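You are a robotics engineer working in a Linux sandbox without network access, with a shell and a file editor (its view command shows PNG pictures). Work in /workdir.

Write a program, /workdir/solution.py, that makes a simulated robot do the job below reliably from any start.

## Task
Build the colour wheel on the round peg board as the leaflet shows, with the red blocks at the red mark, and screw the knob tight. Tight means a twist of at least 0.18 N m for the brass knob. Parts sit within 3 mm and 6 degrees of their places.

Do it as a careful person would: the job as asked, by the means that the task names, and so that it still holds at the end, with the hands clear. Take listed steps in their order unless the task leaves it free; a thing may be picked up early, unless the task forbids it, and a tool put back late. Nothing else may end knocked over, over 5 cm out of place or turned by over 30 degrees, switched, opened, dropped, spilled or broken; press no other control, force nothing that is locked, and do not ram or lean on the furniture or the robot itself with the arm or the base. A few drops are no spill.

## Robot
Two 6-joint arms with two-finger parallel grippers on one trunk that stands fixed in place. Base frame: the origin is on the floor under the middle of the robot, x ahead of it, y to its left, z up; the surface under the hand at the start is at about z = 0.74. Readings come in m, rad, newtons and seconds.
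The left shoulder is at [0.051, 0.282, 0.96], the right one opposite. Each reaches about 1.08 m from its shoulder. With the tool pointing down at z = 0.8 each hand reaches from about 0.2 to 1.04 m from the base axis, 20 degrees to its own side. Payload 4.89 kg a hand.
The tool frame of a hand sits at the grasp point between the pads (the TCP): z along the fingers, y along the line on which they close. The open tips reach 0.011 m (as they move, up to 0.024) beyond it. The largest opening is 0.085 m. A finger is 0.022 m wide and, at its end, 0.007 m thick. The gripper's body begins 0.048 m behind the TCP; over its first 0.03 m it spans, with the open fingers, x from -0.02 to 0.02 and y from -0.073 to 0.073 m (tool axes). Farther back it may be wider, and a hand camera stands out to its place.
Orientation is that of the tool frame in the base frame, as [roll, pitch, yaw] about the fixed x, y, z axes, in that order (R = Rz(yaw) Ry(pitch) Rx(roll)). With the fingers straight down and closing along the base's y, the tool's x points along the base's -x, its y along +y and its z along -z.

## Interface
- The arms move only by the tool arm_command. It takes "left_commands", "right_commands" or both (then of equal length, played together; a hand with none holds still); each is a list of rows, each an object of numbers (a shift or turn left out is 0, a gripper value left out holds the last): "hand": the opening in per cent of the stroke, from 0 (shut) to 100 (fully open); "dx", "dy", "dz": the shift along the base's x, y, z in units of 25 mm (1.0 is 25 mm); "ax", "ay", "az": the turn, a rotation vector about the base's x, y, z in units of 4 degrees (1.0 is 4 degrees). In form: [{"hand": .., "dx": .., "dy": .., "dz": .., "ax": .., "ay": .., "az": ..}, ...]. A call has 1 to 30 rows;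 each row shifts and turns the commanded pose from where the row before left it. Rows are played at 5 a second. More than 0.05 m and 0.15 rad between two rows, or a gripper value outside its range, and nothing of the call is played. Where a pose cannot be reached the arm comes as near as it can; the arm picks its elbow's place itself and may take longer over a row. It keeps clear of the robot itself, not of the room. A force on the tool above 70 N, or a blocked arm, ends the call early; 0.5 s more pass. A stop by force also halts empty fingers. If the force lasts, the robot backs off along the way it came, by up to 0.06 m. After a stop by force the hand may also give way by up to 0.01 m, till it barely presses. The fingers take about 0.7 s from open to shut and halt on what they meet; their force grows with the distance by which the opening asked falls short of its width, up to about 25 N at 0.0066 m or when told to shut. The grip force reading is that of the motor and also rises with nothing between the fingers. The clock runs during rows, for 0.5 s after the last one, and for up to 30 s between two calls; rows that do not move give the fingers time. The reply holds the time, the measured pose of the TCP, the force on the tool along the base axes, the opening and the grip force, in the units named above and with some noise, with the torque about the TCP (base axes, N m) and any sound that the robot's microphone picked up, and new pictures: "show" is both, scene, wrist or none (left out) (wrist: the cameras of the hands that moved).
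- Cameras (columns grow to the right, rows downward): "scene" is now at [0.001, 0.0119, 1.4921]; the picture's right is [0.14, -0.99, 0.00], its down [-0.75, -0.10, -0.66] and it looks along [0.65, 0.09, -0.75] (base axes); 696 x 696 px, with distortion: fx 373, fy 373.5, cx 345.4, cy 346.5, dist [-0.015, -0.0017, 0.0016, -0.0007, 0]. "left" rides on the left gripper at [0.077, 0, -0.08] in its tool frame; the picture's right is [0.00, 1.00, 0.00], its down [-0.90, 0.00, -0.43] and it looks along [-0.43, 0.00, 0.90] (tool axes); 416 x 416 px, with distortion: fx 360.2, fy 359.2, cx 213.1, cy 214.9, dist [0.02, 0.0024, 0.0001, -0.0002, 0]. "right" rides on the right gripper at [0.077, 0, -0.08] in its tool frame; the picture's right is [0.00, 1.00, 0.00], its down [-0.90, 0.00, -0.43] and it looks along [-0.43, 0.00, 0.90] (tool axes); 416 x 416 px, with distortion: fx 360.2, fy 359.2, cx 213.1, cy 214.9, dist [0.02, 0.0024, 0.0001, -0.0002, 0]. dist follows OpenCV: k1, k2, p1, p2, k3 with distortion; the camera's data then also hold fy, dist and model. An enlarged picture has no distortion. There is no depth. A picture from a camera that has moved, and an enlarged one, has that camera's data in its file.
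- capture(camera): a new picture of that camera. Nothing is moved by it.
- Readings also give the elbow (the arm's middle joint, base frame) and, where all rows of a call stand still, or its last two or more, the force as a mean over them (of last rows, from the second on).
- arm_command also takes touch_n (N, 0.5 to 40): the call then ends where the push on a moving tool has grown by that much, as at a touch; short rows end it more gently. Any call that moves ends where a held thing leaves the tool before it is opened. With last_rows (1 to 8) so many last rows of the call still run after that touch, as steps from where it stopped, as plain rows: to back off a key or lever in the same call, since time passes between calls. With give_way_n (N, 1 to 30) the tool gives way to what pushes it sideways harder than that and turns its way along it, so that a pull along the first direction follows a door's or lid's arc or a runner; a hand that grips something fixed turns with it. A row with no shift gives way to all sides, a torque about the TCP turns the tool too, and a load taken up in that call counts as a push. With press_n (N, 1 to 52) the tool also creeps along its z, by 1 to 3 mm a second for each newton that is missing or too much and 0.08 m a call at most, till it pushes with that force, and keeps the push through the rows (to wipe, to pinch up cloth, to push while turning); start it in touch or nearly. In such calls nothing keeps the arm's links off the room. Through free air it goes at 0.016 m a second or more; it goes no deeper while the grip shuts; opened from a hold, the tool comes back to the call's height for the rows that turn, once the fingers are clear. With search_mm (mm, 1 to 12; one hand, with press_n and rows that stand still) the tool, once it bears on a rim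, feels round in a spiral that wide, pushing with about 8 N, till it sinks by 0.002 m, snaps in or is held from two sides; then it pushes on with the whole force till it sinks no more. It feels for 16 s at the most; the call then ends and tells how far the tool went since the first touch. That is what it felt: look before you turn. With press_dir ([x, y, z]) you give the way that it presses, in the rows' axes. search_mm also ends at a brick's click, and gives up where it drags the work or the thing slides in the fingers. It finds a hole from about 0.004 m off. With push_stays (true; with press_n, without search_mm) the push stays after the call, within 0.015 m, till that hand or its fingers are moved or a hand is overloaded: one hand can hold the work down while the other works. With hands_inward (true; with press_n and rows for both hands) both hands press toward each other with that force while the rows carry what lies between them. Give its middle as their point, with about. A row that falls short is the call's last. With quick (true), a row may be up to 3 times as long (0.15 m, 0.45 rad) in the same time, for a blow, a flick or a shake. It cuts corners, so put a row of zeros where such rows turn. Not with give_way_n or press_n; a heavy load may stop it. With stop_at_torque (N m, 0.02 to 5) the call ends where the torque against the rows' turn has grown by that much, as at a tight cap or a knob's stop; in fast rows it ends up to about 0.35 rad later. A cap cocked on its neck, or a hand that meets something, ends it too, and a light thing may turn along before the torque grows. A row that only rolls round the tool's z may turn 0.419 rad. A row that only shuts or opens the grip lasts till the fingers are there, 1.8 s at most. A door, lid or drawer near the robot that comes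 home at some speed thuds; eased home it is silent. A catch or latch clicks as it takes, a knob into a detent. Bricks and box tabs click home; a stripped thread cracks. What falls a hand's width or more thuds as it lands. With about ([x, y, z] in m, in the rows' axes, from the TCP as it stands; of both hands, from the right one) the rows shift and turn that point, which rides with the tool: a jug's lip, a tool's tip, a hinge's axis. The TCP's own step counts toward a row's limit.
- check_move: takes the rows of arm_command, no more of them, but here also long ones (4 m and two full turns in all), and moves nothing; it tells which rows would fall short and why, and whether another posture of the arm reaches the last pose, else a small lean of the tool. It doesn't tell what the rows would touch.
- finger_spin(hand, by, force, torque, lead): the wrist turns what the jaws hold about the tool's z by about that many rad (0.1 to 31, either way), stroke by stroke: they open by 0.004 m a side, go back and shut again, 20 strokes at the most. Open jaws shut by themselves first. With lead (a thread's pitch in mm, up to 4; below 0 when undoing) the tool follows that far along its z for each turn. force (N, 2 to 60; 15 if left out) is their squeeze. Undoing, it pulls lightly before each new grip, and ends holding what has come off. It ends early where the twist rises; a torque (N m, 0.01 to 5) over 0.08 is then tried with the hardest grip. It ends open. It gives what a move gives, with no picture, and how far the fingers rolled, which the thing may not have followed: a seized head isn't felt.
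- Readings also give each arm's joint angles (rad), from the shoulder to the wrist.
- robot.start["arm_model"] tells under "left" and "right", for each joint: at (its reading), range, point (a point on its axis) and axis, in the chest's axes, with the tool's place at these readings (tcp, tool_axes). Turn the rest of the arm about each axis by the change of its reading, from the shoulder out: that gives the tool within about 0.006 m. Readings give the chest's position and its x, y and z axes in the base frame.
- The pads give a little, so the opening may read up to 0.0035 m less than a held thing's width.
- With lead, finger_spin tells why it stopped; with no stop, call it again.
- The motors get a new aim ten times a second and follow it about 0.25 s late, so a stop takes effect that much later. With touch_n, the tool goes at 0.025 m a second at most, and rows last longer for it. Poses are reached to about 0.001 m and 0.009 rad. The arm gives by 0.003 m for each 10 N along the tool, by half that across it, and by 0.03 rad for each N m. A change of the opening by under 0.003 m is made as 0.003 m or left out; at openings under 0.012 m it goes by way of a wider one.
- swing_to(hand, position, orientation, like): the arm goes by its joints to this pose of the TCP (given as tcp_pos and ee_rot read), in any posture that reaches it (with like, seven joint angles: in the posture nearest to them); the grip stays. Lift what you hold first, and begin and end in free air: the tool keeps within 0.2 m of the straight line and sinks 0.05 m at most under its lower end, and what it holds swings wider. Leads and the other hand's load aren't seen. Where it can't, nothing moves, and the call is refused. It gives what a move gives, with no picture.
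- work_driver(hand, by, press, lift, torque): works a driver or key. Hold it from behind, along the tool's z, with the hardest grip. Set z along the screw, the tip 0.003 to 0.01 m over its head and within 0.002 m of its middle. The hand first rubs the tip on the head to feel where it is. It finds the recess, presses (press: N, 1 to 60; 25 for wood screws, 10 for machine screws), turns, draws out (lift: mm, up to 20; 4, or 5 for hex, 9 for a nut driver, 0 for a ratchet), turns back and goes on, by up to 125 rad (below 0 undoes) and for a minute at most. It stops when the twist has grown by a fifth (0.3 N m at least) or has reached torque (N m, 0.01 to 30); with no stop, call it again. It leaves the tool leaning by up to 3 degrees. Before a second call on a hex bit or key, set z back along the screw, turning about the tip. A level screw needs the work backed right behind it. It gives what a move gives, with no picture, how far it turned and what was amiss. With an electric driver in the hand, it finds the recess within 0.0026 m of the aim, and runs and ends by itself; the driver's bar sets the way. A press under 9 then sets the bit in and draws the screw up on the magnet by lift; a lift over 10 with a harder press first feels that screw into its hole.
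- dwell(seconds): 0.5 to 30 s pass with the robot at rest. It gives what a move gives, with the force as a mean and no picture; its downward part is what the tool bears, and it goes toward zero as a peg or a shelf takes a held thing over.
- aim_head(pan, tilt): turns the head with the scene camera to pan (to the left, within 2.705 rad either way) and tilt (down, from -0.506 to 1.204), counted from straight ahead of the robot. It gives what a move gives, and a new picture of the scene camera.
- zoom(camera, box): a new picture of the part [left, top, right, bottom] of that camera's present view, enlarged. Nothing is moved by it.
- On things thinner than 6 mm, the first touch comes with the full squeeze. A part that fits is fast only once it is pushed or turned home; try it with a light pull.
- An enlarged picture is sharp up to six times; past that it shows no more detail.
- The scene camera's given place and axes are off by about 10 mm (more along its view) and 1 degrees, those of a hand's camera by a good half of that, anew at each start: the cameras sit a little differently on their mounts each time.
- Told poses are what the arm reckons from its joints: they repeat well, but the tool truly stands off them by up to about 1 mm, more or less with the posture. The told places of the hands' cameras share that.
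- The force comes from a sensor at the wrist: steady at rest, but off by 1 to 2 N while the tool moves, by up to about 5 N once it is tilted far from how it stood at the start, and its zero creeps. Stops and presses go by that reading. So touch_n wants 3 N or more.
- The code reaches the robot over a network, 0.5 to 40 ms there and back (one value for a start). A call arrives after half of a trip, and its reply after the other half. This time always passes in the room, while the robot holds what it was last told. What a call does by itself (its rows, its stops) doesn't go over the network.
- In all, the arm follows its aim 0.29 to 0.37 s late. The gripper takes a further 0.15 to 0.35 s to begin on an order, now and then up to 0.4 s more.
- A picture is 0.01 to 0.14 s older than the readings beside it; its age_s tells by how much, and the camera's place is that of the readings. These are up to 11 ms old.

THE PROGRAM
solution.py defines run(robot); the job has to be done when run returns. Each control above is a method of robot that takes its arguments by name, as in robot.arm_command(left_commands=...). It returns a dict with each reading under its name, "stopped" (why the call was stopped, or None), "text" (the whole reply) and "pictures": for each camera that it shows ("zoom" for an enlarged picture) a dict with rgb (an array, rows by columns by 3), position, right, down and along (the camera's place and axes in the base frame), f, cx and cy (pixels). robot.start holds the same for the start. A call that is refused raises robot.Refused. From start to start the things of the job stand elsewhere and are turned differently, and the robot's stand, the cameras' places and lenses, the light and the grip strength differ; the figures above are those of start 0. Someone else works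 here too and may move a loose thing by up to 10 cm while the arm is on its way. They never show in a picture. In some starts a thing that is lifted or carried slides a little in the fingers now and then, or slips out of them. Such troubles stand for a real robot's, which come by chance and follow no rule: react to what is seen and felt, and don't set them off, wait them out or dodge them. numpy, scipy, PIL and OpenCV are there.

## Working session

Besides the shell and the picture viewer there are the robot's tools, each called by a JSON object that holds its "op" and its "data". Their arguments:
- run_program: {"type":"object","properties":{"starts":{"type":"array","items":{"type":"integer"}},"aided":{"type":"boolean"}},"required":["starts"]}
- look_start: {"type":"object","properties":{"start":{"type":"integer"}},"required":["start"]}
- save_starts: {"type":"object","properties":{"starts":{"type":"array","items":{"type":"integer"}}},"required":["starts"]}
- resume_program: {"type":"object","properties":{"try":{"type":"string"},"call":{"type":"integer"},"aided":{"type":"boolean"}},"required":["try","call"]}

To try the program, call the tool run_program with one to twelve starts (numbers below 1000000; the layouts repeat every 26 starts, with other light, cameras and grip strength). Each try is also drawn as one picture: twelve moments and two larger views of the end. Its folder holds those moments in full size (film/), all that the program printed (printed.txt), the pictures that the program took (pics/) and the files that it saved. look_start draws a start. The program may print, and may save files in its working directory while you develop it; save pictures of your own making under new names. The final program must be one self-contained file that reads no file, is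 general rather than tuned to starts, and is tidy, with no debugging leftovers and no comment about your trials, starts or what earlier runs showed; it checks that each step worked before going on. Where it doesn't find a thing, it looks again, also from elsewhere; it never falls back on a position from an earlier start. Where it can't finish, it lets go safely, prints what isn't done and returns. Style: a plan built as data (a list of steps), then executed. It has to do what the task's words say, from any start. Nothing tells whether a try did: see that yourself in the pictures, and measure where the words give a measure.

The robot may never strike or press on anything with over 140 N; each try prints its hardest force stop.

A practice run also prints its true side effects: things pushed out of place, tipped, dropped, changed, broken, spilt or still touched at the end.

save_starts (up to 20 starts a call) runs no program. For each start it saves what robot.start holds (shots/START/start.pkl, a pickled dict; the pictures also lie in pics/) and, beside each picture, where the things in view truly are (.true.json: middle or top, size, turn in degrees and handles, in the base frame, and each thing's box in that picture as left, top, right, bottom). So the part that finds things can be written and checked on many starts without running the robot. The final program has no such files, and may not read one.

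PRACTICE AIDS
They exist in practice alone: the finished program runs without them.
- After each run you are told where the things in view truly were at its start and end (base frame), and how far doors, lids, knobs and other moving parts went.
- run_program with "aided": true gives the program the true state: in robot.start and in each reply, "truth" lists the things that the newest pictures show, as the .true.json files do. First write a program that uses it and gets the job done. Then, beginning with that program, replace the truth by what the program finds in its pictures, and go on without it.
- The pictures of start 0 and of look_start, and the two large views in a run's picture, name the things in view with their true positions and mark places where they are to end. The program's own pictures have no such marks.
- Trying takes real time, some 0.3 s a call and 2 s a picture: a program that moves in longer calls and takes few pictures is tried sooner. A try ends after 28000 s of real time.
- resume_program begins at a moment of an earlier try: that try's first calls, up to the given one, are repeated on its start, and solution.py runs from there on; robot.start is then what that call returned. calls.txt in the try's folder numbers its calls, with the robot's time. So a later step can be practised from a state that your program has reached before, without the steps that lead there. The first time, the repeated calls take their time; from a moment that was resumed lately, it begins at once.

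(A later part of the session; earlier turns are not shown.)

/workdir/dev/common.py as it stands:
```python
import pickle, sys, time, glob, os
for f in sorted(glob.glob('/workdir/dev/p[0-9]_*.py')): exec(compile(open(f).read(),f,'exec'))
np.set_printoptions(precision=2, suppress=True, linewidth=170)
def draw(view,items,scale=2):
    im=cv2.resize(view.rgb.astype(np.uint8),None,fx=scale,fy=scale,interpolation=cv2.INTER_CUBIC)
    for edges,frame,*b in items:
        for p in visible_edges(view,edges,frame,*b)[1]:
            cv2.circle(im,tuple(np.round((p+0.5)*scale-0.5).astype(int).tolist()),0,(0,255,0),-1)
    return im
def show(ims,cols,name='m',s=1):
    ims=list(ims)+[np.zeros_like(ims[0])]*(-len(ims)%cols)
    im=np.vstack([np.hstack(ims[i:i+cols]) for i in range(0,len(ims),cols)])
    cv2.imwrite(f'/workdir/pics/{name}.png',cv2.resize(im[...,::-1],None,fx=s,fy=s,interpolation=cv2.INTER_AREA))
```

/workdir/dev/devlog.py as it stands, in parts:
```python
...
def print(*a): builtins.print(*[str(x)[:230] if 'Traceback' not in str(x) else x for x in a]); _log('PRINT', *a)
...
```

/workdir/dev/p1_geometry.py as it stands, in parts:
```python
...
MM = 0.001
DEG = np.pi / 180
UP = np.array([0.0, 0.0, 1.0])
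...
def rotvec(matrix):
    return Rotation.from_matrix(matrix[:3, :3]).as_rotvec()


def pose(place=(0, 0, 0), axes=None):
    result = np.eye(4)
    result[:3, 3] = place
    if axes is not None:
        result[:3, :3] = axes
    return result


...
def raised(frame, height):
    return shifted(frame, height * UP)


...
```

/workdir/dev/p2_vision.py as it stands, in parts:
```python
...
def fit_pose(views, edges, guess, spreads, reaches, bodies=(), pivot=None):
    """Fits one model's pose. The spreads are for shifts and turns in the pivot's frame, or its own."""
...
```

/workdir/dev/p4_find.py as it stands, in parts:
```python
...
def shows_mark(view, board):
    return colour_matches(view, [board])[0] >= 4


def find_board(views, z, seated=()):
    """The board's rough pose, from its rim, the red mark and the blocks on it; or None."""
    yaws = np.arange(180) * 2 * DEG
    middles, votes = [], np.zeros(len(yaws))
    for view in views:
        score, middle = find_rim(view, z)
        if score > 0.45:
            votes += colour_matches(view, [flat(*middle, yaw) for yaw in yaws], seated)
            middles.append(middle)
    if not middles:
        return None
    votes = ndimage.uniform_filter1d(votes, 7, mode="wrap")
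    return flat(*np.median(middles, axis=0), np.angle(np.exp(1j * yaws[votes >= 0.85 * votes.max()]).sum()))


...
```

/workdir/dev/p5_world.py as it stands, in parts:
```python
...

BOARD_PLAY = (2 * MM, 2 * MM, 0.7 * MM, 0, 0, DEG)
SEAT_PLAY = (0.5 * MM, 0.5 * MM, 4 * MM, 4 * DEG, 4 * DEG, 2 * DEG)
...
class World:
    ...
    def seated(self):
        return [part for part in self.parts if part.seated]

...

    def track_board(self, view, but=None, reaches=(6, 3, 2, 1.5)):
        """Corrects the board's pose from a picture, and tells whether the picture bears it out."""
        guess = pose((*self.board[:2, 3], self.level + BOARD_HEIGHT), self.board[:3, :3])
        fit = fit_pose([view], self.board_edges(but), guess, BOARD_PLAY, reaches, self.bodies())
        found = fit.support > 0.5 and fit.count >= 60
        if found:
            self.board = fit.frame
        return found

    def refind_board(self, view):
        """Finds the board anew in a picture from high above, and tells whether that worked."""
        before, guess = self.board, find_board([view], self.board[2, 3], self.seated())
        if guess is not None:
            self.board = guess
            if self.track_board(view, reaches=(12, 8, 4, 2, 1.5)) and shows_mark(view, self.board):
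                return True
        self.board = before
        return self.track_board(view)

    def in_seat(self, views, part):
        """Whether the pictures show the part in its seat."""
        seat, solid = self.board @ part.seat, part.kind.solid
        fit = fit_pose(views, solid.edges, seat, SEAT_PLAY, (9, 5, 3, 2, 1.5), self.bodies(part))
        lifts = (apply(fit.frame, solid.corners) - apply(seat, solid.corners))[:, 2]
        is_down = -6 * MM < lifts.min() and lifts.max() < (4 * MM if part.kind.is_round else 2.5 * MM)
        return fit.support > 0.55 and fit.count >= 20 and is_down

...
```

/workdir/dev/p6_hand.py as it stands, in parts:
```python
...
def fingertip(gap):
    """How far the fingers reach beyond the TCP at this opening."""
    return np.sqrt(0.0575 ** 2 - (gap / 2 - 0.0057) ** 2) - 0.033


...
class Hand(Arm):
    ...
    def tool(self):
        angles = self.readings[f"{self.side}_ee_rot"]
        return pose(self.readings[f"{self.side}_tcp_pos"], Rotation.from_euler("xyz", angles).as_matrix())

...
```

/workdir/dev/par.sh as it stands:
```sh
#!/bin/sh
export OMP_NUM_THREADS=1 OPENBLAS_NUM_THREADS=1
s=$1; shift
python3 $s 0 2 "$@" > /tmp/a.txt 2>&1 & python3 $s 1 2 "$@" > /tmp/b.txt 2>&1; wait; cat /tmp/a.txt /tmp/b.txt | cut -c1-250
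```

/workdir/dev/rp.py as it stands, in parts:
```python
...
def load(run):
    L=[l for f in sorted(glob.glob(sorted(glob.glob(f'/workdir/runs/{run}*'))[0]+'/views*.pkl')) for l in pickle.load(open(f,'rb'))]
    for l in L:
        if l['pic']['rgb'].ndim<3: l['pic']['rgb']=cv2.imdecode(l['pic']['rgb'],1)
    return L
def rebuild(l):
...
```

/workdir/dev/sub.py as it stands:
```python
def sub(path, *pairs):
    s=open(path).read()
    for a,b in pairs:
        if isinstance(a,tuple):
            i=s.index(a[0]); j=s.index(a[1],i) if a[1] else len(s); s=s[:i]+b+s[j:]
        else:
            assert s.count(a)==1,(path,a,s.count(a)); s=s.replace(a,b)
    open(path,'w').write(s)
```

```bash
cd /workdir/dev; head -60 ../runs/034_start161/log.txt | cut -c1-200; grep -h "REFIND\|INJECT" ../runs/034_start163/log.txt | head -24 | cut -c1-150;  grep -h "REFIND\|INJECT" ../runs/034_start15*/log.txt | cut -c1-150
```

```text
[20 22s]   board True [-0.24  0.06 -0.09] mm [0.   0.   0.02] deg sup 0.81 n 950
[20 22s] CAL left [ 4.67  1.8  -1.54] mm [ 0.5  -0.06  0.6 ] deg board [861.17  46.72 759.86] 0.55 sup 0.81
[21 29s]   astray left [ 0.5 -1.  -1.2] mm [-0.09 -0.    0.32] deg slack 349
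[37 45s]   board True [0.05 0.07 0.19] mm [0.   0.   0.03] deg sup 0.83 n 957
[37 45s] CAL right [ 1.58 -1.79 -0.11] mm [ 0.19 -0.07 -0.1 ] deg board [861.86  46.52 759.79] 0.34 sup 0.83
[37 45s] INJECT survey [-67.54 -26.24   0.  ]
[57 79s]   astray left [-0.1 -1.6  0.3] mm [-0.21 -0.11 -0.03] deg slack 349
[79 106s]   astray left [1.58 1.02 0.01] mm [0.12 0.19 0.02] deg slack 27
[80 106s]   board True [-1.25 -2.15 -0.06] mm [ 0.    0.   -3.16] deg sup 0.50 n 545
[80 106s]   board False [-0.  0.  0.] mm [ 0.  0. -0.] deg sup 0.16 n 187
[80 106s] REFIND False rim 0.84 [862.    49.   759.79] [794.32  20.27 759.79] -17.2 mark [0]
[82 110s]   board True [ 1.82  0.44 -0.2 ] mm [0.   0.   2.58] deg sup 0.84 n 909
[82 110s] REFIND True rim 0.88 [859.    46.   759.79] [860.83  46.38 759.59] 0.6 mark [7]
[82 110s] PRINT find the parts: the board has been moved
[99 127s] TAKE deep red block [667.96 151.64 739.95] up+0 left -35/+0>-35/+0 w 36 to [0.94 0.05] cost 5 up+0
[105 137s] INJECT deep red block [-76.86  38.45   0.  ]
[106 144s]   astray left [ -1.34   2.06 -10.22] mm [-0.5  -0.92  0.02] deg slack 64
[106 144s] PRINT fit the deep red block: the left arm falls short
[107 148s]   astray left [ 1.49 -2.21 10.3 ] mm [ 0.72  0.97 -0.05] deg slack 356
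[107 148s] PRINT fit the deep red block: the left arm falls short
[109 149s]   hold False [-0.  0.  0.] mm [-0.  0. -0.] deg gap 0.0364 sup 0.09
[110 151s]   astray left [-1.08 -0.11 -1.44] mm [-0.28 -0.11  0.09] deg slack 359
[111 151s] STOP arm_command stopped in row 3 (left hand): the force on the tool changed by as much as was asked; the commanded pose now li [[0.6299, 0.2763, 0.7958]]
[111 152s]   lost deep red block
[116 156s]   glimpse deep red block [632.42 250.05 757.07]
[122 162s] FOUND deep red block 4 (array([630.51, 248.2 , 748.95]), 'up+0')
[122 162s] TAKE deep red block [630.51 248.2  739.95] up+0 left -15/+0>-15/+0 w 36 to [0.86 0.07] cost 1 up+0
[129 175s]   astray left [ 1.85  0.97 -4.27] mm [-0.22 -0.23  0.04] deg slack 53
[130 175s]   hold False [-0.  0.  0.] mm [-0. -0. -0.] deg gap 0.0364 sup 0.13
[130 175s] PRINT fit the deep red block: the deep red block sits askew in the fingers
[131 180s]   astray left [-1.1  -1.8   4.12] mm [0.09 0.   0.07] deg slack 347
[132 180s]   hold False [-0.  0.  0.] mm [-0. -0. -0.] deg gap 0.0364 sup 0.01
[133 181s]   astray left [-1.32  0.4  -4.1 ] mm [-0.07 -0.    0.18] deg slack 352
[134 181s] STOP arm_command stopped in row 3 (left hand): the force on the tool changed by as much as was asked; the commanded pose now li [[0.6305, 0.2743, 0.7981]]
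[134 182s]   lost deep red block
[139 187s]   glimpse deep red block [628.16 246.49 754.43]
[145 193s] FOUND deep red block 4 (array([626.64, 244.85, 748.95]), 'up+0')
[145 193s] TAKE deep red block [626.64 244.85 739.95] up+0 left -15/+0>-15/+0 w 36 to [0.86 0.07] cost 1 up+0
[152 206s]   astray left [ 1.38  1.17 -4.78] mm [-0.53 -0.29  0.  ] deg slack 52
[153 206s]   hold False [-0.  0.  0.] mm [-0. -0. -0.] deg gap 0.0364 sup 0.09
[153 206s] PRINT fit the deep red block: the deep red block sits askew in the fingers
[154 211s]   astray left [-1.48 -0.91  4.95] mm [ 0.42  0.4  -0.14] deg slack 346
[155 211s]   hold False [-0.  0.  0.] mm [-0. -0. -0.] deg gap 0.0364 sup 0.03
[156 212s]   astray left [-1.29  0.66 -4.01] mm [-0.36 -0.17  0.2 ] deg slack 351
[157 212s] STOP arm_command stopped in row 4 (left hand): the force on the tool changed by as much as was asked; the commanded pose now li [[0.6304, 0.2749, 0.7977]]
[157 213s]   lost deep red block
[162 218s]   glimpse deep red block [630.49 243.34 760.5 ]
[168 224s] FOUND deep red block 4 (array([628.62, 241.56, 748.95]), 'up+0')
[168 224s] TAKE deep red block [628.62 241.56 739.95] up+0 left -15/-0>-15/+0 w 36 to [0.86 0.07] cost 1 up+0
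[175 238s]   astray left [ 1.7   0.81 -5.79] mm [-0.28 -0.11  0.08] deg slack 53
[176 238s]   hold False [0. 0. 0.] mm [ 0. -0. -0.] deg gap 0.0364 sup 0.11
[176 238s] PRINT fit the deep red block: the deep red block sits askew in the fingers
[177 242s]   astray left [-1.3  -1.49  5.01] mm [0.17 0.23 0.22] deg slack 347
[178 242s]   hold False [0. 0. 0.] mm [ 0. -0. -0.] deg gap 0.0364 sup 0.15
[179 244s]   astray left [-2.96  0.71 -5.42] mm [-0.45 -0.06  0.05] deg slack 352
[180 246s]   astray left [0.99 0.01 2.74] mm [0.13 0.63 0.05] deg slack 355
[180 246s]   lost deep red block
[181 249s]   astray left [ 1.14 -0.09  2.9 ] mm [ 0.1   0.63 -0.06] deg slack 355
[182 250s]   astray left [ 2.48 -1.08  6.06] mm [ 0.47  0.11 -0.17] deg slack 341
[185 252s]   glimpse deep red block [632.16 272.94 763.83]
[37 44s] INJECT survey [-71.52   0.67   0.  ]
[74 98s] REFIND True rim 0.79 [850.   118.   760.55] [849.39 115.24 759.94] 89.5 mark [10]
[85 112s] INJECT deep red block [-94.4   17.27   0.  ]
[89 119s] REFIND False rim 0.33 [847.   115.   759.94] [754.99 132.51 759.94] 90.9 mark [0]
[91 122s] REFIND False rim 0.50 [850.   115.   759.94] [754.99 132.51 759.94] 90.9 mark [0]
[93 129s] REFIND True rim 0.47 [850.   118.   759.94] [849.64 115.14 759.79] 89.3 mark [10]
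[145 203s] INJECT deep green block [-82.26  43.46   0.  ]
[150 215s] REFIND True rim 0.67 [850.   118.   759.66] [849.21 114.98 759.8 ] 89.5 mark [12]
[199 289s] INJECT deep purple block late [ 6.29 65.27  0.  ]
[206 297s] REFIND True rim 0.65 [850.   115.   759.65] [849.62 114.21 759.7 ] 89.6 mark [12]
[253 359s] INJECT pale red block [-35.95  87.8    0.  ]
[257 366s] REFIND False rim 0.35 [847.   115.   759.51] [813.89 202.24 759.51] 91.6 mark [0]
[259 372s] REFIND False rim 0.43 [853.   115.   759.51] [813.89 202.24 759.51] 91.6 mark [0]
[261 379s] REFIND False rim 0.18 [850.   118.   759.51] [813.89 202.24 759.51] 91.6 mark [0]
[263 383s] REFIND False rim 0.35 [847.   115.   759.51] [813.89 202.24 759.51] 91.6 mark [0]
[281 408s] REFIND False rim 0.35 [850.   115.   759.51] [813.89 202.24 759.51] 91.6 mark [0]
[283 412s] REFIND False rim 0.50 [850.   115.   759.51] [813.89 202.24 759.51] 91.6 mark [0]
[285 418s] REFIND False rim 0.27 [850.   118.   759.51] [813.89 202.24 759.51] 91.6 mark [0]
[287 422s] REFIND False rim 0.31 [844.   121.   759.51] [813.89 202.24 759.51] 91.6 mark [0]
[304 441s] REFIND False rim 0.36 [850.   115.   759.51] [813.89 202.24 759.51] 91.6 mark [0]
[306 444s] REFIND False rim 0.51 [850.   115.   759.51] [813.89 202.24 759.51] 91.6 mark [0]
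[308 451s] REFIND False rim 0.27 [853.   115.   759.51] [813.89 202.24 759.51] 91.6 mark [0]
[310 455s] REFIND False rim 0.32 [844.   121.   759.51] [813.89 202.24 759.51] 91.6 mark [0]
[327 475s] REFIND False rim 0.36 [850.   115.   759.51] [813.89 202.24 759.51] 91.6 mark [0]
[37 46s] INJECT survey [-57.64  -5.42   0.  ]
[72 101s] REFIND True rim 0.88 [919.   178.   760.11] [918.46 175.9  762.53] 169.6 mark [8]
[92 134s] INJECT deep red block [-31.05 -54.82   0.  ]
[96 140s] REFIND True rim 0.70 [850.   178.   761.83] [848.54 176.31 761.87] 170.7 mark [10]
[135 198s] INJECT deep green block [ 3.09 90.    0.  ]
[139 203s] REFIND False rim 0.44 [853.   181.   762.07] [851.44 265.89 762.07] 173.6 mark [0]
[142 212s] REFIND True rim 0.60 [850.   178.   762.07] [848.59 176.33 762.01] 170.8 mark [12]
[190 289s] INJECT deep purple block late [-67.36  43.5    0.  ]
[197 299s] REFIND True rim 0.56 [847.   178.   762.03] [848.35 176.75 762.3 ] 170.7 mark [8]
[270 400s] INJECT pale red block [-60.96  45.39   0.  ]
[274 406s] REFIND False rim 0.38 [847.   178.   761.73] [787.68 221.76 761.73] -171.1 mark [0]
[277 414s] REFIND True rim 0.50 [847.   175.   761.73] [847.75 175.9  760.82] 170.6 mark [10]
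[335 515s] INJECT pale green block late [-39.59 -45.82   0.  ]
[343 541s] REFIND False rim 0.36 [844.   175.   760.79] [807.68 129.02 760.79] 158.6 mark [0]
[345 546s] REFIND False rim 0.46 [847.   175.   760.79] [807.68 129.02 760.79] 158.6 mark [0]
[347 552s] REFIND False rim 0.32 [847.   175.   760.79] [807.68 129.02 760.79] 158.6 mark [0]
[349 555s] REFIND False rim 0.39 [841.   172.   760.79] [807.68 129.02 760.79] 158.6 mark [0]
[367 584s] REFIND True rim 0.52 [850.   178.   760.79] [848.7  176.14 762.38] 170.8 mark [11]
[393 625s] INJECT pale blue block [ 1.96 93.93  0.  ]
[398 637s] REFIND True rim 0.55 [850.   178.   761.72] [848.61 176.46 762.23] 170.8 mark [12]
[466 755s] INJECT grey disc [-18.35 -61.41   0.  ]
[470 760s] REFIND True rim 0.51 [850.  178.  760.1] [847.35 175.82 760.56] 170.5 mark [12]
[486 787s] INJECT white disc late [-1.75 81.16  0.  ]
[493 796s] REFIND True rim 0.53 [850.   178.   761.85] [848.79 176.83 762.13] 170.7 mark [9]
[546 864s] INJECT screw [-42.69 -63.03   0.  ]
[550 868s] REFIND True rim 0.63 [850.   178.   762.09] [848.45 176.05 762.48] 170.8 mark [12]
[572 1062s] REFIND True rim 0.58 [850. 178. 762.] [848.07 176.72 762.15] 170.7 mark [12]
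[37 46s] INJECT survey [-6.05 88.64  0.  ]
[66 92s] REFIND True rim 0.80 [907.   133.   759.84] [906.2  130.4  759.96] 179.5 mark [8]
[86 121s] INJECT deep red block [  2.07 -55.27   0.  ]
[90 126s] REFIND True rim 0.67 [880.   139.   760.15] [878.62 136.46 760.07] -179.5 mark [10]
[166 238s] INJECT deep green block [-59.73  51.94   0.  ]
[170 243s] REFIND False rim 0.32 [874.    94.   759.85] [819.02 188.58 759.85] 172.4 mark [0]
[173 251s] REFIND True rim 0.56 [871.    94.   759.85] [870.86  91.65 760.06] 175.6 mark [12]
[231 343s] INJECT deep purple block late [-35.12  53.65   0.  ]
[238 352s] REFIND True rim 0.52 [865.   151.   759.75] [864.7  151.08 760.19] 175.2 mark [8]
[298 433s] INJECT pale red block [ 3.24 90.3   0.  ]
[302 439s] REFIND False rim 0.35 [865.   154.   759.78] [868.37 241.31 759.78] 165.0 mark [0]
[305 448s] REFIND False rim 0.35 [868.   151.   759.78] [868.37 241.31 759.78] 165.0 mark [0]
[308 457s] REFIND False rim 0.33 [868.   154.   759.78] [868.37 241.31 759.78] 165.0 mark [0]
[310 461s] REFIND False rim 0.35 [865.   151.   759.78] [868.37 241.31 759.78] 165.0 mark [0]
[328 487s] REFIND False rim 0.39 [868.   154.   759.78] [868.37 241.31 759.78] 165.0 mark [0]
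[330 494s] REFIND True rim 0.48 [868.   151.   759.78] [865.21 151.2  760.73] 175.4 mark [11]
[390 602s] INJECT pale green block late [-13.42  69.63   0.  ]
[408 631s] REFIND False rim 0.50 [868.   151.   759.75] [852.18 220.67 759.75] 157.2 mark [0]
[411 640s] REFIND True rim 0.51 [868.   151.   759.75] [865.27 150.94 760.68] 175.3 mark [12]
[458 710s] INJECT pale blue block [-21.49  50.84   0.  ]
[462 718s] REFIND True rim 0.50 [868.   151.   760.31] [865.25 150.76 760.74] 175.3 mark [12]
[546 857s] INJECT grey disc [-14.71  77.65   0.  ]
[550 863s] REFIND False rim 0.39 [865.   154.   759.38] [850.31 229.11 759.38] -177.2 mark [0]
[552 868s] REFIND True rim 0.50 [868.   151.   759.38] [865.09 150.87 760.92] 175.3 mark [12]
[567 889s] INJECT white disc late [-70.78  47.22   0.  ]
[574 898s] REFIND True rim 0.57 [868.   151.   760.55] [865.27 150.88 760.87] 175.1 mark [12]
[614 944s] INJECT screw [-65.25  33.65   0.  ]
[618 948s] REFIND True rim 0.60 [865.   151.   760.53] [865.3  150.67 760.56] 175.3 mark [12]
[646 1133s] REFIND True rim 0.59 [865.   151.   760.27] [864.71 151.14 760.4 ] 175.0 mark [10]
```

```bash
cd /workdir/dev; python3 rp.py 034_start161 99 135 5 0.8; sed -n 100,112p ../runs/034_start161/calls.txt; cp ../runs/034_start161/film.png ../pics/f.png
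```

```text
100 130.9 s arm_command
101 131.0 s capture
102 132.1 s arm_command
103 133.9 s arm_command
104 136.1 s arm_command
105 137.2 s arm_command
106 143.9 s arm_command
107 148.1 s arm_command
108 149.2 s arm_command
109 149.3 s capture
110 150.6 s arm_command
111 151.7 s arm_command
112 153.0 s arm_command
```

View /workdir/pics/m.png

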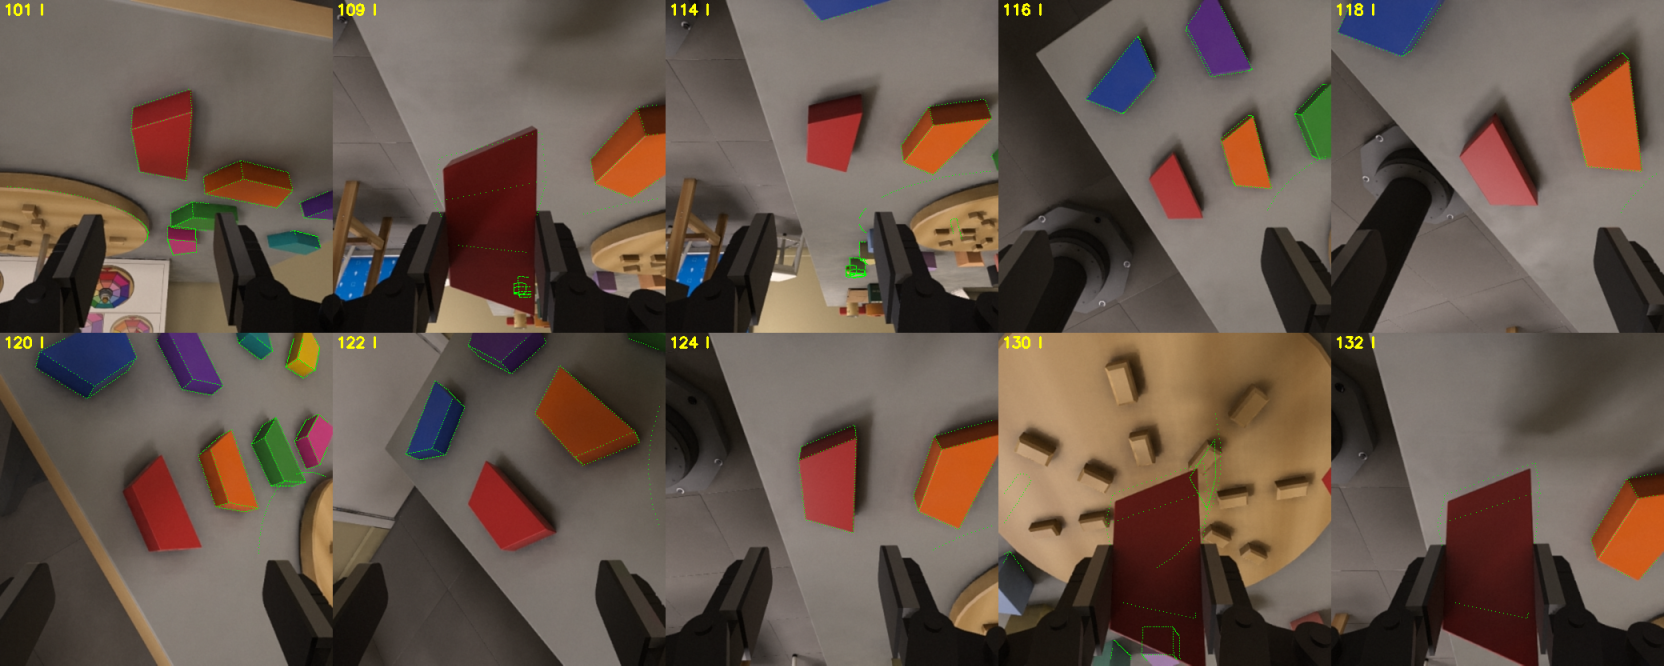

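View /workdir/pics/f.png

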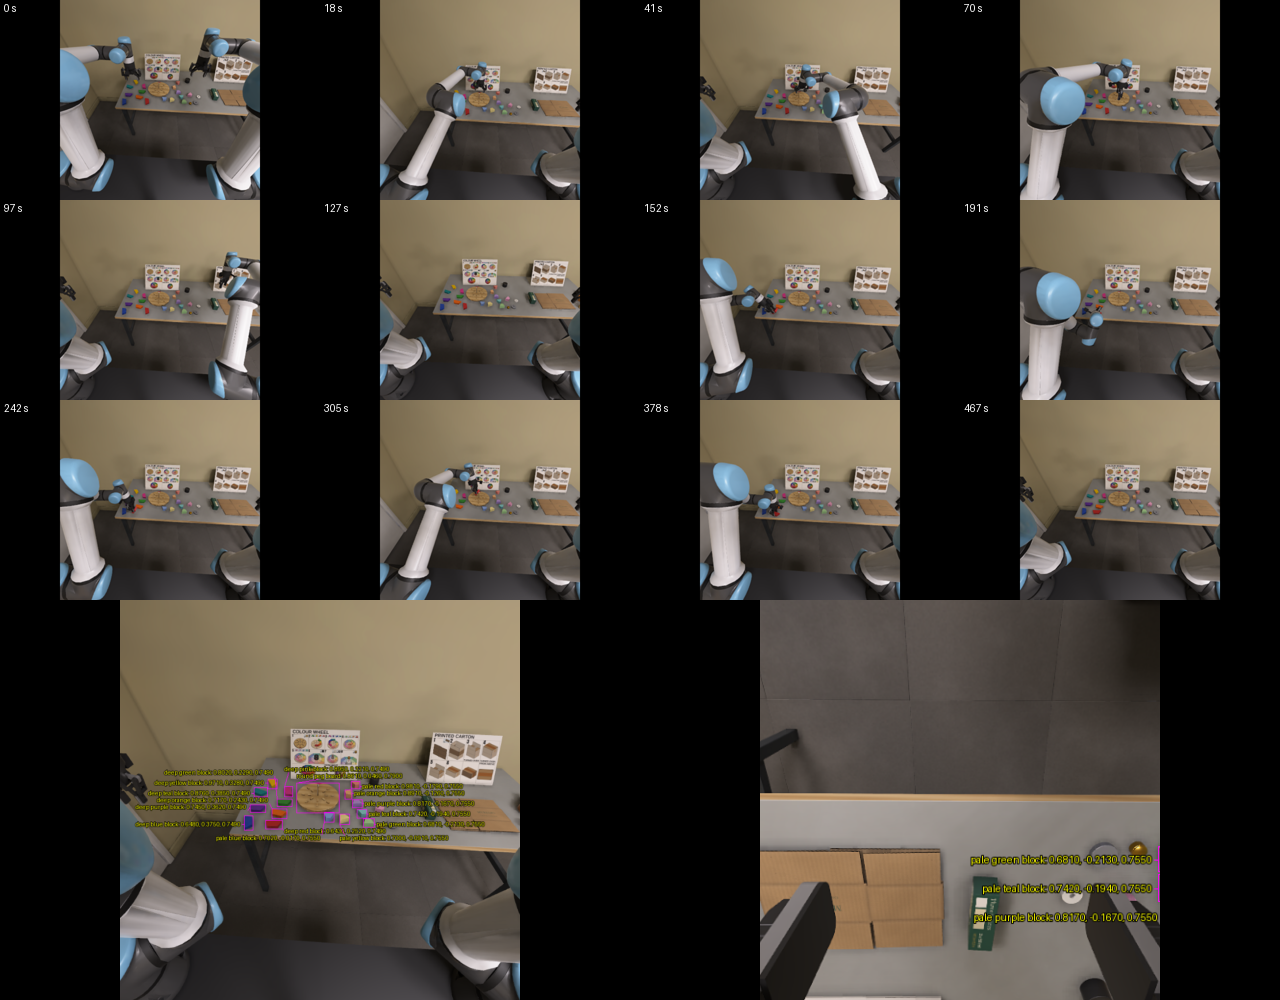

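```bash
cd /workdir/dev; cat > k4.py <<'E'
from rp import *
L=load('034_start161'); ims=[]
for l in L:
    if l['n'] in (109,130,132):
        w,v,held=rebuild(l); solid=held.kind.solid; g=v.tool@v.hold; pp=v.tool@pose((fingertip(v.gap)-5*MM)*UP)
        print(l['n'],v.grain,l['pic'].get('age_s'),l['state']['left_force'],(inv(v.tool)@v.told)[:3,3]*1e3,rotvec(inv(v.tool)@v.told)/DEG, l['state']['left_joint angles'])
        for reach in (4,10):
            f=fit_pose([v],solid.edges,g,(3*MM,.5*MM,3*MM,.3*DEG,.5*DEG,.3*DEG),(reach,.6*reach,3,2,1.5),pivot=pp); print('  ',f.support,f.rough_support,f.count,f.values*(1e3,1e3,1e3,57,57,57))
        ims.append(draw(v,[(solid.edges,g)],4)[560:1500,480:1100])
show(ims,3)
for l in L:
    if l['cam']=='left' and l['n']<140:
        w,v,held=rebuild(l); print(l['n'],l['pic'].get('age_s'),l['state']['left_force'],(inv(v.tool)@v.told)[:3,3]*1e3,rotvec(inv(v.tool)@v.told)/DEG,'aim-tool',(v.tool-l['snap']['hands'][0][4])[:3,3]*1e3)
E
python3 k4.py
```

```text
109 1.0761968 0.041 [-0.1, 0.2, 0.0] [ 76.18   0.82 -78.86] [-20.08 -19.94  88.31] [-0.229, 0.496, 0.0, 1.944, 2.285, 0.979, -1.845]
   0.10526315789473684 0.18947368421052632 10 [-0.32  0.12  0.53  0.   -0.01  0.02]
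   0.08421052631578947 0.2 8 [-0.29  0.13  0.36  0.    0.    0.02]
130 1.1047966 0.043 [1.6, 6.9, 8.4] [ 75.89   0.52 -78.73] [-19.95 -19.92  88.27] [0.176, 1.066, 0.0, 0.721, 1.785, 1.309, -1.587]
   0.08247422680412371 0.21649484536082475 8 [-0.01  0.02 -0.57  0.   -0.   -0.01]
   0.16494845360824742 0.28865979381443296 16 [-1.76 -0.07 -1.2  -0.    0.   -0.01]
132 1.0074816 0.039 [-0.1, 0.3, 0.5] [ 76.19   0.88 -78.84] [-19.99 -19.98  88.37] [-0.086, 0.468, 0.0, 1.923, 2.367, 1.312, -1.658]
   0.020618556701030927 0.041237113402061855 2 [-0.33  0.   -0.24  0.   -0.   -0.  ]
   0.1134020618556701 0.21649484536082475 11 [-1.98  0.03 -0.92  0.    0.01  0.01]
8 0.021 [0.1, 0.0, 0.2] [ 76.12   0.67 -78.94] [-20.02 -19.98  88.3 ] aim-tool [-0.41 -0.25 -0.22]
10 0.017 [-0.2, -0.2, -0.1] [ 76.06   0.9  -78.98] [-19.94 -20.01  88.34] aim-tool [-0.16  0.14  0.04]
12 0.022 [0.1, 0.2, 0.0] [ 76.07   0.8  -78.91] [-19.95 -19.93  88.39] aim-tool [-0.28  0.51  0.  ]
14 0.019 [0.1, 0.1, 0.3] [ 76.1    0.72 -78.82] [-19.99 -19.92  88.36] aim-tool [-0.22  0.07 -0.05]
16 0.025 [0.1, 0.1, 0.1] [ 76.41   0.6  -78.76] [-20.01 -20.    88.28] aim-tool [ 0.02 -0.14 -0.22]
18 0.03 [0.1, 0.0, 0.0] [ 76.25   0.95 -78.86] [-19.97 -19.99  88.3 ] aim-tool [-0.37  0.42  0.44]
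20 0.026 [0.2, 0.4, 0.1] [ 75.84   0.56 -78.96] [-19.97 -19.92  88.31] aim-tool [-0.1   0.02  0.  ]
40 0.015 [0.1, -0.2, 0.6] [ 76.28   0.51 -78.46] [-20.03 -20.07  88.27] aim-tool [ 0.32  0.21 -0.02]
42 0.036 [-0.6, -0.2, 0.2] [ 75.94   0.72 -78.92] [-19.95 -19.99  88.32] aim-tool [ 0.14  0.23 -0.19]
44 0.026 [0.3, 0.3, 0.5] [ 76.66   0.99 -78.64] [-20.01 -20.03  88.34] aim-tool [ 0.3   0.25 -0.02]
46 0.033 [0.2, -0.2, 0.1] [ 76.03   0.72 -78.84] [-19.97 -19.99  88.28] aim-tool [-0.15  0.24 -0.25]
48 0.036 [0.1, 0.4, 0.1] [ 75.93   1.25 -78.98] [-20.06 -19.99  88.37] aim-tool [-0.25  0.04 -0.08]
50 0.029 [0.4, -0.1, 0.4] [ 75.92   0.61 -78.8 ] [-20.01 -19.94  88.4 ] aim-tool [ 0.03  0.27 -0.13]
52 0.043 [0.1, 0.0, 0.2] [ 76.19   1.09 -78.77] [-20.02 -20.    88.33] aim-tool [-0.1  -0.25  0.04]
54 0.036 [0.1, 0.2, 0.4] [ 75.81   0.58 -78.95] [-19.99 -20.03  88.28] aim-tool [ 0.04  0.21 -0.06]
56 0.025 [0.1, 0.3, 1.1] [ 76.08   0.7  -78.97] [-20.05 -19.98  88.3 ] aim-tool [-0.13  0.22  0.1 ]
80 0.041 [0.2, 0.0, 0.0] [ 76.14   0.8  -78.94] [-19.95 -19.99  88.32] aim-tool [ 0.  0. -0.]
82 0.023 [0.3, 0.0, 0.3] [ 76.27   0.94 -78.55] [-19.95 -20.    88.26] aim-tool [ 0.39 -0.11  0.15]
84 0.042 [0.3, 0.0, 0.2] [ 76.11   0.88 -78.67] [-20.   -20.04  88.25] aim-tool [ 0.19 -0.43 -0.02]
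86 0.044 [-0.2, 0.3, 0.4] [ 76.1    0.87 -79.43] [-19.89 -19.95  88.34] aim-tool [ 0.13 -0.61 -0.62]
88 0.04 [0.2, 0.5, 0.2] [ 76.01   0.66 -78.93] [-19.94 -20.02  88.25] aim-tool [ 0.37 -0.19  0.09]
90 0.019 [0.5, 0.4, 0.4] [ 76.08   0.73 -78.98] [-20.01 -19.96  88.35] aim-tool [-0.02  0.16  0.29]
92 0.045 [0.0, 0.1, 0.2] [ 76.27   1.1  -79.08] [-19.85 -20.    88.37] aim-tool [ 0.04 -0.08 -0.14]
94 0.043 [-0.1, 0.5, 0.6] [ 76.21   1.18 -78.83] [-19.9  -20.06  88.33] aim-tool [-0.01  0.29  0.19]
96 0.046 [0.3, 0.1, 0.1] [ 76.18   0.72 -78.93] [-19.95 -20.01  88.35] aim-tool [-0.21 -0.03 -0.31]
101 0.018 [0.4, 0.4, 0.7] [ 76.19   0.68 -78.62] [-20.   -19.98  88.34] aim-tool [-0.14  0.44  0.56]
109 0.041 [-0.1, 0.2, 0.0] [ 76.18   0.82 -78.86] [-20.08 -19.94  88.31] aim-tool [-0.07 -0.1   0.12]
114 0.041 [0.2, 0.1, 0.3] [ 75.9    1.   -78.67] [-20.03 -19.94  88.36] aim-tool [-0.23  0.56  0.17]
116 0.046 [0.2, -0.1, 0.2] [ 76.1    0.91 -78.99] [-19.92 -20.04  88.23] aim-tool [ 0.3  -0.11  0.23]
118 0.022 [0.3, 0.1, 0.5] [ 75.82   0.75 -79.04] [-19.97 -19.91  88.31] aim-tool [-0.08  0.15  0.04]
120 0.041 [0.6, 0.7, 1.0] [ 75.96   0.82 -79.1 ] [-19.96 -19.98  88.27] aim-tool [ 0.15  0.61 -0.16]
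122 0.027 [-0.1, 0.1, 0.9] [ 76.18   0.78 -79.08] [-19.98 -20.03  88.32] aim-tool [0.04 0.15 0.28]
124 0.018 [0.0, -0.3, 0.2] [ 76.32   0.72 -78.76] [-20.11 -19.88  88.32] aim-tool [0.17 0.18 0.49]
130 0.043 [1.6, 6.9, 8.4] [ 75.89   0.52 -78.73] [-19.95 -19.92  88.27] aim-tool [ 0.  0. -0.]
132 0.039 [-0.1, 0.3, 0.5] [ 76.19   0.88 -78.84] [-19.99 -19.98  88.37] aim-tool [0. 0. 0.]
137 0.039 [0.0, 0.2, 0.0] [ 76.07   0.77 -78.91] [-20.05 -19.98  88.25] aim-tool [-0.05  0.09  0.03]
139 0.028 [0.0, -0.2, 0.1] [ 76.06   0.81 -78.97] [-20.   -19.99  88.28] aim-tool [0.27 0.1  0.17]
```

View /workdir/pics/m.png

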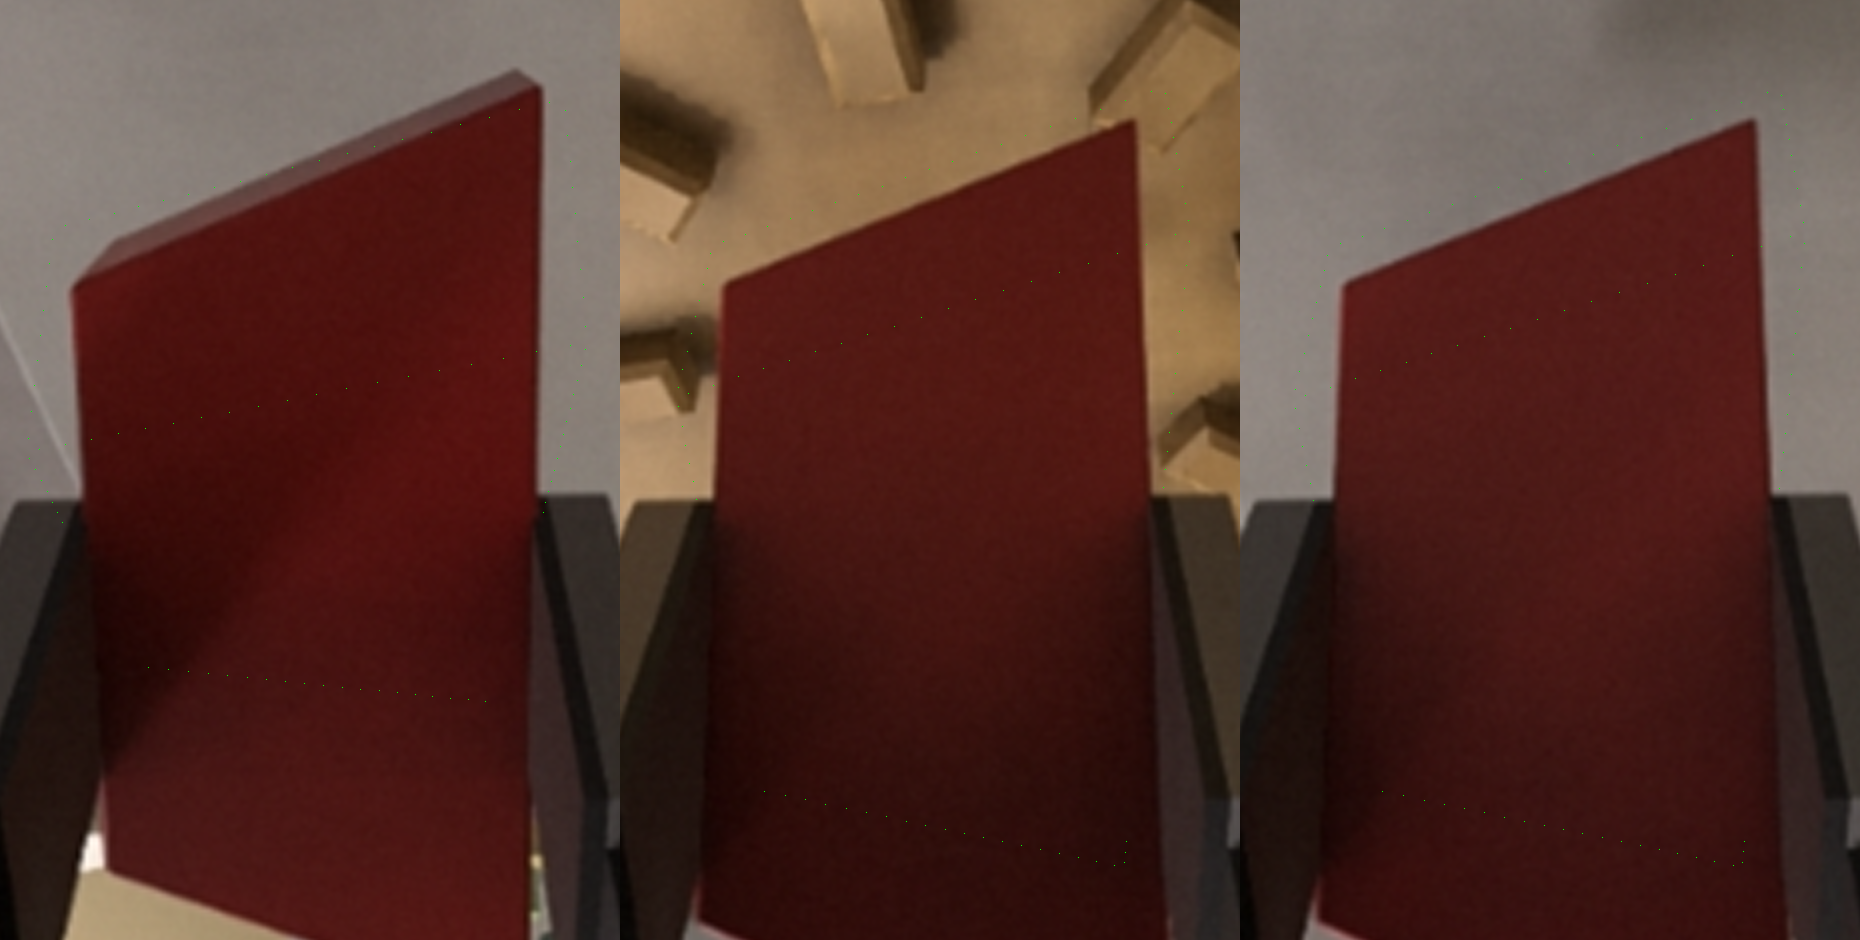

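```bash
cd /workdir/dev; python3 - <<'E'
from sub import sub
sub('p4_find.py',("def find_board(views, z, seated=()):","def find_board(views, z, seated=(), least_score=0.45):"),("        if score > 0.45:\n            votes","        if score > least_score:\n            votes"))
sub('p5_world.py',(("    def refind_board(self, view):","    def in_seat("),'''    def refind_board(self, view):
        """Finds the board in a picture from high above, in its old place or a new one; tells whether it did."""
        before, found = self.board, self.track_board(view)
        guess = None if found else find_board([view], before[2, 3], self.seated(), least_score=0.15)
        if guess is not None:
            self.board = guess
            self.track_board(view, reaches=(12, 8, 4, 2, 1.5), play=3)
            found = self.track_board(view) and shows_mark(view, self.board)
        self.board = raised(self.board, before[2, 3] - self.board[2, 3]) if found else before
        return found

'''),
("def track_board(self, view, but=None, reaches=(6, 3, 2, 1.5)):","def track_board(self, view, but=None, reaches=(6, 3, 2, 1.5), play=1):"),
("guess, BOARD_PLAY, reaches","guess, play * BOARD_PLAY, reaches"),
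("BOARD_PLAY = (2 * MM, 2 * MM, 0.7 * MM, 0, 0, DEG)","BOARD_PLAY = np.array([2 * MM, 2 * MM, 0.7 * MM, 0, 0, DEG])"))
E
cat > k5.py <<'E'
"""replay of refind_board"""
from rp import *
import re
FE=fit_edges; last={}
def fit_edges(*a):
    last['f']=FE(*a); return last['f']
for d in sorted(glob.glob('/workdir/runs/03[4-9]*'))[int(sys.argv[1])::int(sys.argv[2])]:
    R={int(m[1]):m[2] for m in re.finditer(r'\[(\d+) \d+s\] REFIND (\w+ rim \S+)',open(d+'/log.txt').read())}
    k=0
    for l in load(d[14:]):
        if l['n'] in R and l['cam']!='scene' and k<22:
            k+=1; w,v,held=rebuild(l)
            if held: v.screens.append((held.kind.solid,v.tool@v.hold))
            r=w.refind_board(v); print(d[-3:],l['n'],R[l['n']],'->',r,'%.2f'%last['f'].support,w.board[:2,3]*1e3 if r else '','%.1f'%(np.arctan2(w.board[1,0],w.board[0,0])/DEG) if r else '')
E
./par.sh k5.py
```

```text
Traceback (most recent call last):
  File "/workdir/dev/k5.py", line 14, in <module>
    r=w.refind_board(v); print(d[-3:],l['n'],R[l['n']],'->',r,'%.2f'%last['f'].support,w.board[:2,3]*1e3 if r else '','%.1f'%(np.arctan2(w.board[1,0],w.board[0,0])/DEG) if r else '')
                                                                     ~~~~^^^^^
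KeyError: 'f'
Traceback (most recent call last):
  File "/workdir/dev/k5.py", line 14, in <module>
    r=w.refind_board(v); print(d[-3:],l['n'],R[l['n']],'->',r,'%.2f'%last['f'].support,w.board[:2,3]*1e3 if r else '','%.1f'%(np.arctan2(w.board[1,0],w.board[0,0])/DEG) if r else '')
                                                                     ~~~~^^^^^
KeyError: 'f'
```

```bash
cd /workdir/dev; sed -i 's/^for d in sorted/import common; common.fit_edges=fit_edges\nfor d in sorted/' k5.py; ./par.sh k5.py
```

```text
156 72 True rim 0.88 -> True 0.87 [918.46 175.87] 169.5
156 96 True rim 0.70 -> True 0.78 [848.53 176.3 ] 170.6
156 139 False rim 0.44 -> False 0.23  
156 142 True rim 0.60 -> True 0.77 [848.61 176.27] 170.7
156 197 True rim 0.56 -> True 0.82 [848.37 176.73] 170.7
156 274 False rim 0.38 -> False 0.83  
156 277 True rim 0.50 -> True 0.85 [847.75 175.93] 170.5
156 343 False rim 0.36 -> True 0.90 [847.58 175.13] 170.5
156 345 False rim 0.46 -> False 0.83  
156 347 False rim 0.32 -> True 0.84 [847.16 174.84] 170.2
156 349 False rim 0.39 -> True 0.96 [847.49 174.78] 170.4
156 367 True rim 0.52 -> True 0.90 [848.71 176.13] 170.8
156 398 True rim 0.55 -> True 0.91 [848.63 176.44] 170.7
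156 470 True rim 0.51 -> True 0.96 [847.34 175.81] 170.5
156 493 True rim 0.53 -> True 0.91 [848.78 176.83] 170.7
156 550 True rim 0.63 -> True 0.93 [848.43 176.04] 170.9
156 572 True rim 0.58 -> True 0.95 [848.06 176.72] 170.8
161 80 False rim 0.84 -> False 0.79  
161 82 True rim 0.88 -> True 0.84 [860.85  46.4 ] 0.6
159 66 True rim 0.80 -> True 0.66 [906.21 130.35] 179.5
159 90 True rim 0.67 -> True 0.70 [878.56 136.37] -179.8
159 170 False rim 0.32 -> False 0.29  
159 173 True rim 0.56 -> True 0.73 [870.88  91.63] 175.4
159 238 True rim 0.52 -> True 0.70 [864.69 151.07] 175.1
159 302 False rim 0.35 -> False 0.91  
159 305 False rim 0.35 -> False 0.43  
159 308 False rim 0.33 -> False 0.96  
159 310 False rim 0.35 -> True 0.82 [865.06 151.56] 175.4
159 328 False rim 0.39 -> False 0.77  
159 330 True rim 0.48 -> True 0.75 [865.18 151.23] 175.3
159 408 False rim 0.50 -> False 0.81  
159 411 True rim 0.51 -> True 0.80 [865.24 150.94] 175.3
159 462 True rim 0.50 -> True 0.84 [865.22 150.76] 175.3
159 550 False rim 0.39 -> True 0.81 [864.48 151.72] 175.5
159 552 True rim 0.50 -> True 0.86 [865.1  150.86] 175.3
159 574 True rim 0.57 -> True 0.86 [865.27 150.88] 175.1
159 618 True rim 0.60 -> True 0.84 [865.3  150.67] 175.3
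159 646 True rim 0.59 -> True 0.86 [864.71 151.15] 175.1
163 74 True rim 0.79 -> True 0.81 [849.4  115.21] 89.5
163 89 False rim 0.33 -> False 0.52  
163 91 False rim 0.50 -> False 0.22  
163 93 True rim 0.47 -> True 0.76 [849.63 115.12] 89.3
163 150 True rim 0.67 -> True 0.77 [849.21 114.95] 89.5
163 206 True rim 0.65 -> True 0.78 [849.62 114.2 ] 89.7
163 257 False rim 0.35 -> False 0.87  
163 259 False rim 0.43 -> False 0.56  
163 261 False rim 0.18 -> False 0.32  
163 263 False rim 0.35 -> False 0.87  
163 281 False rim 0.35 -> False 0.48  
163 283 False rim 0.50 -> False 0.78  
163 285 False rim 0.27 -> False 0.48  
163 287 False rim 0.31 -> False 0.73  
163 304 False rim 0.36 -> False 0.50  
163 306 False rim 0.51 -> False 0.80  
163 308 False rim 0.27 -> False 0.84  
163 310 False rim 0.32 -> False 0.76  
163 327 False rim 0.36 -> False 0.51  
163 329 False rim 0.50 -> False 0.78  
163 331 False rim 0.27 -> False 0.52  
163 333 False rim 0.32 -> False 0.74  
```

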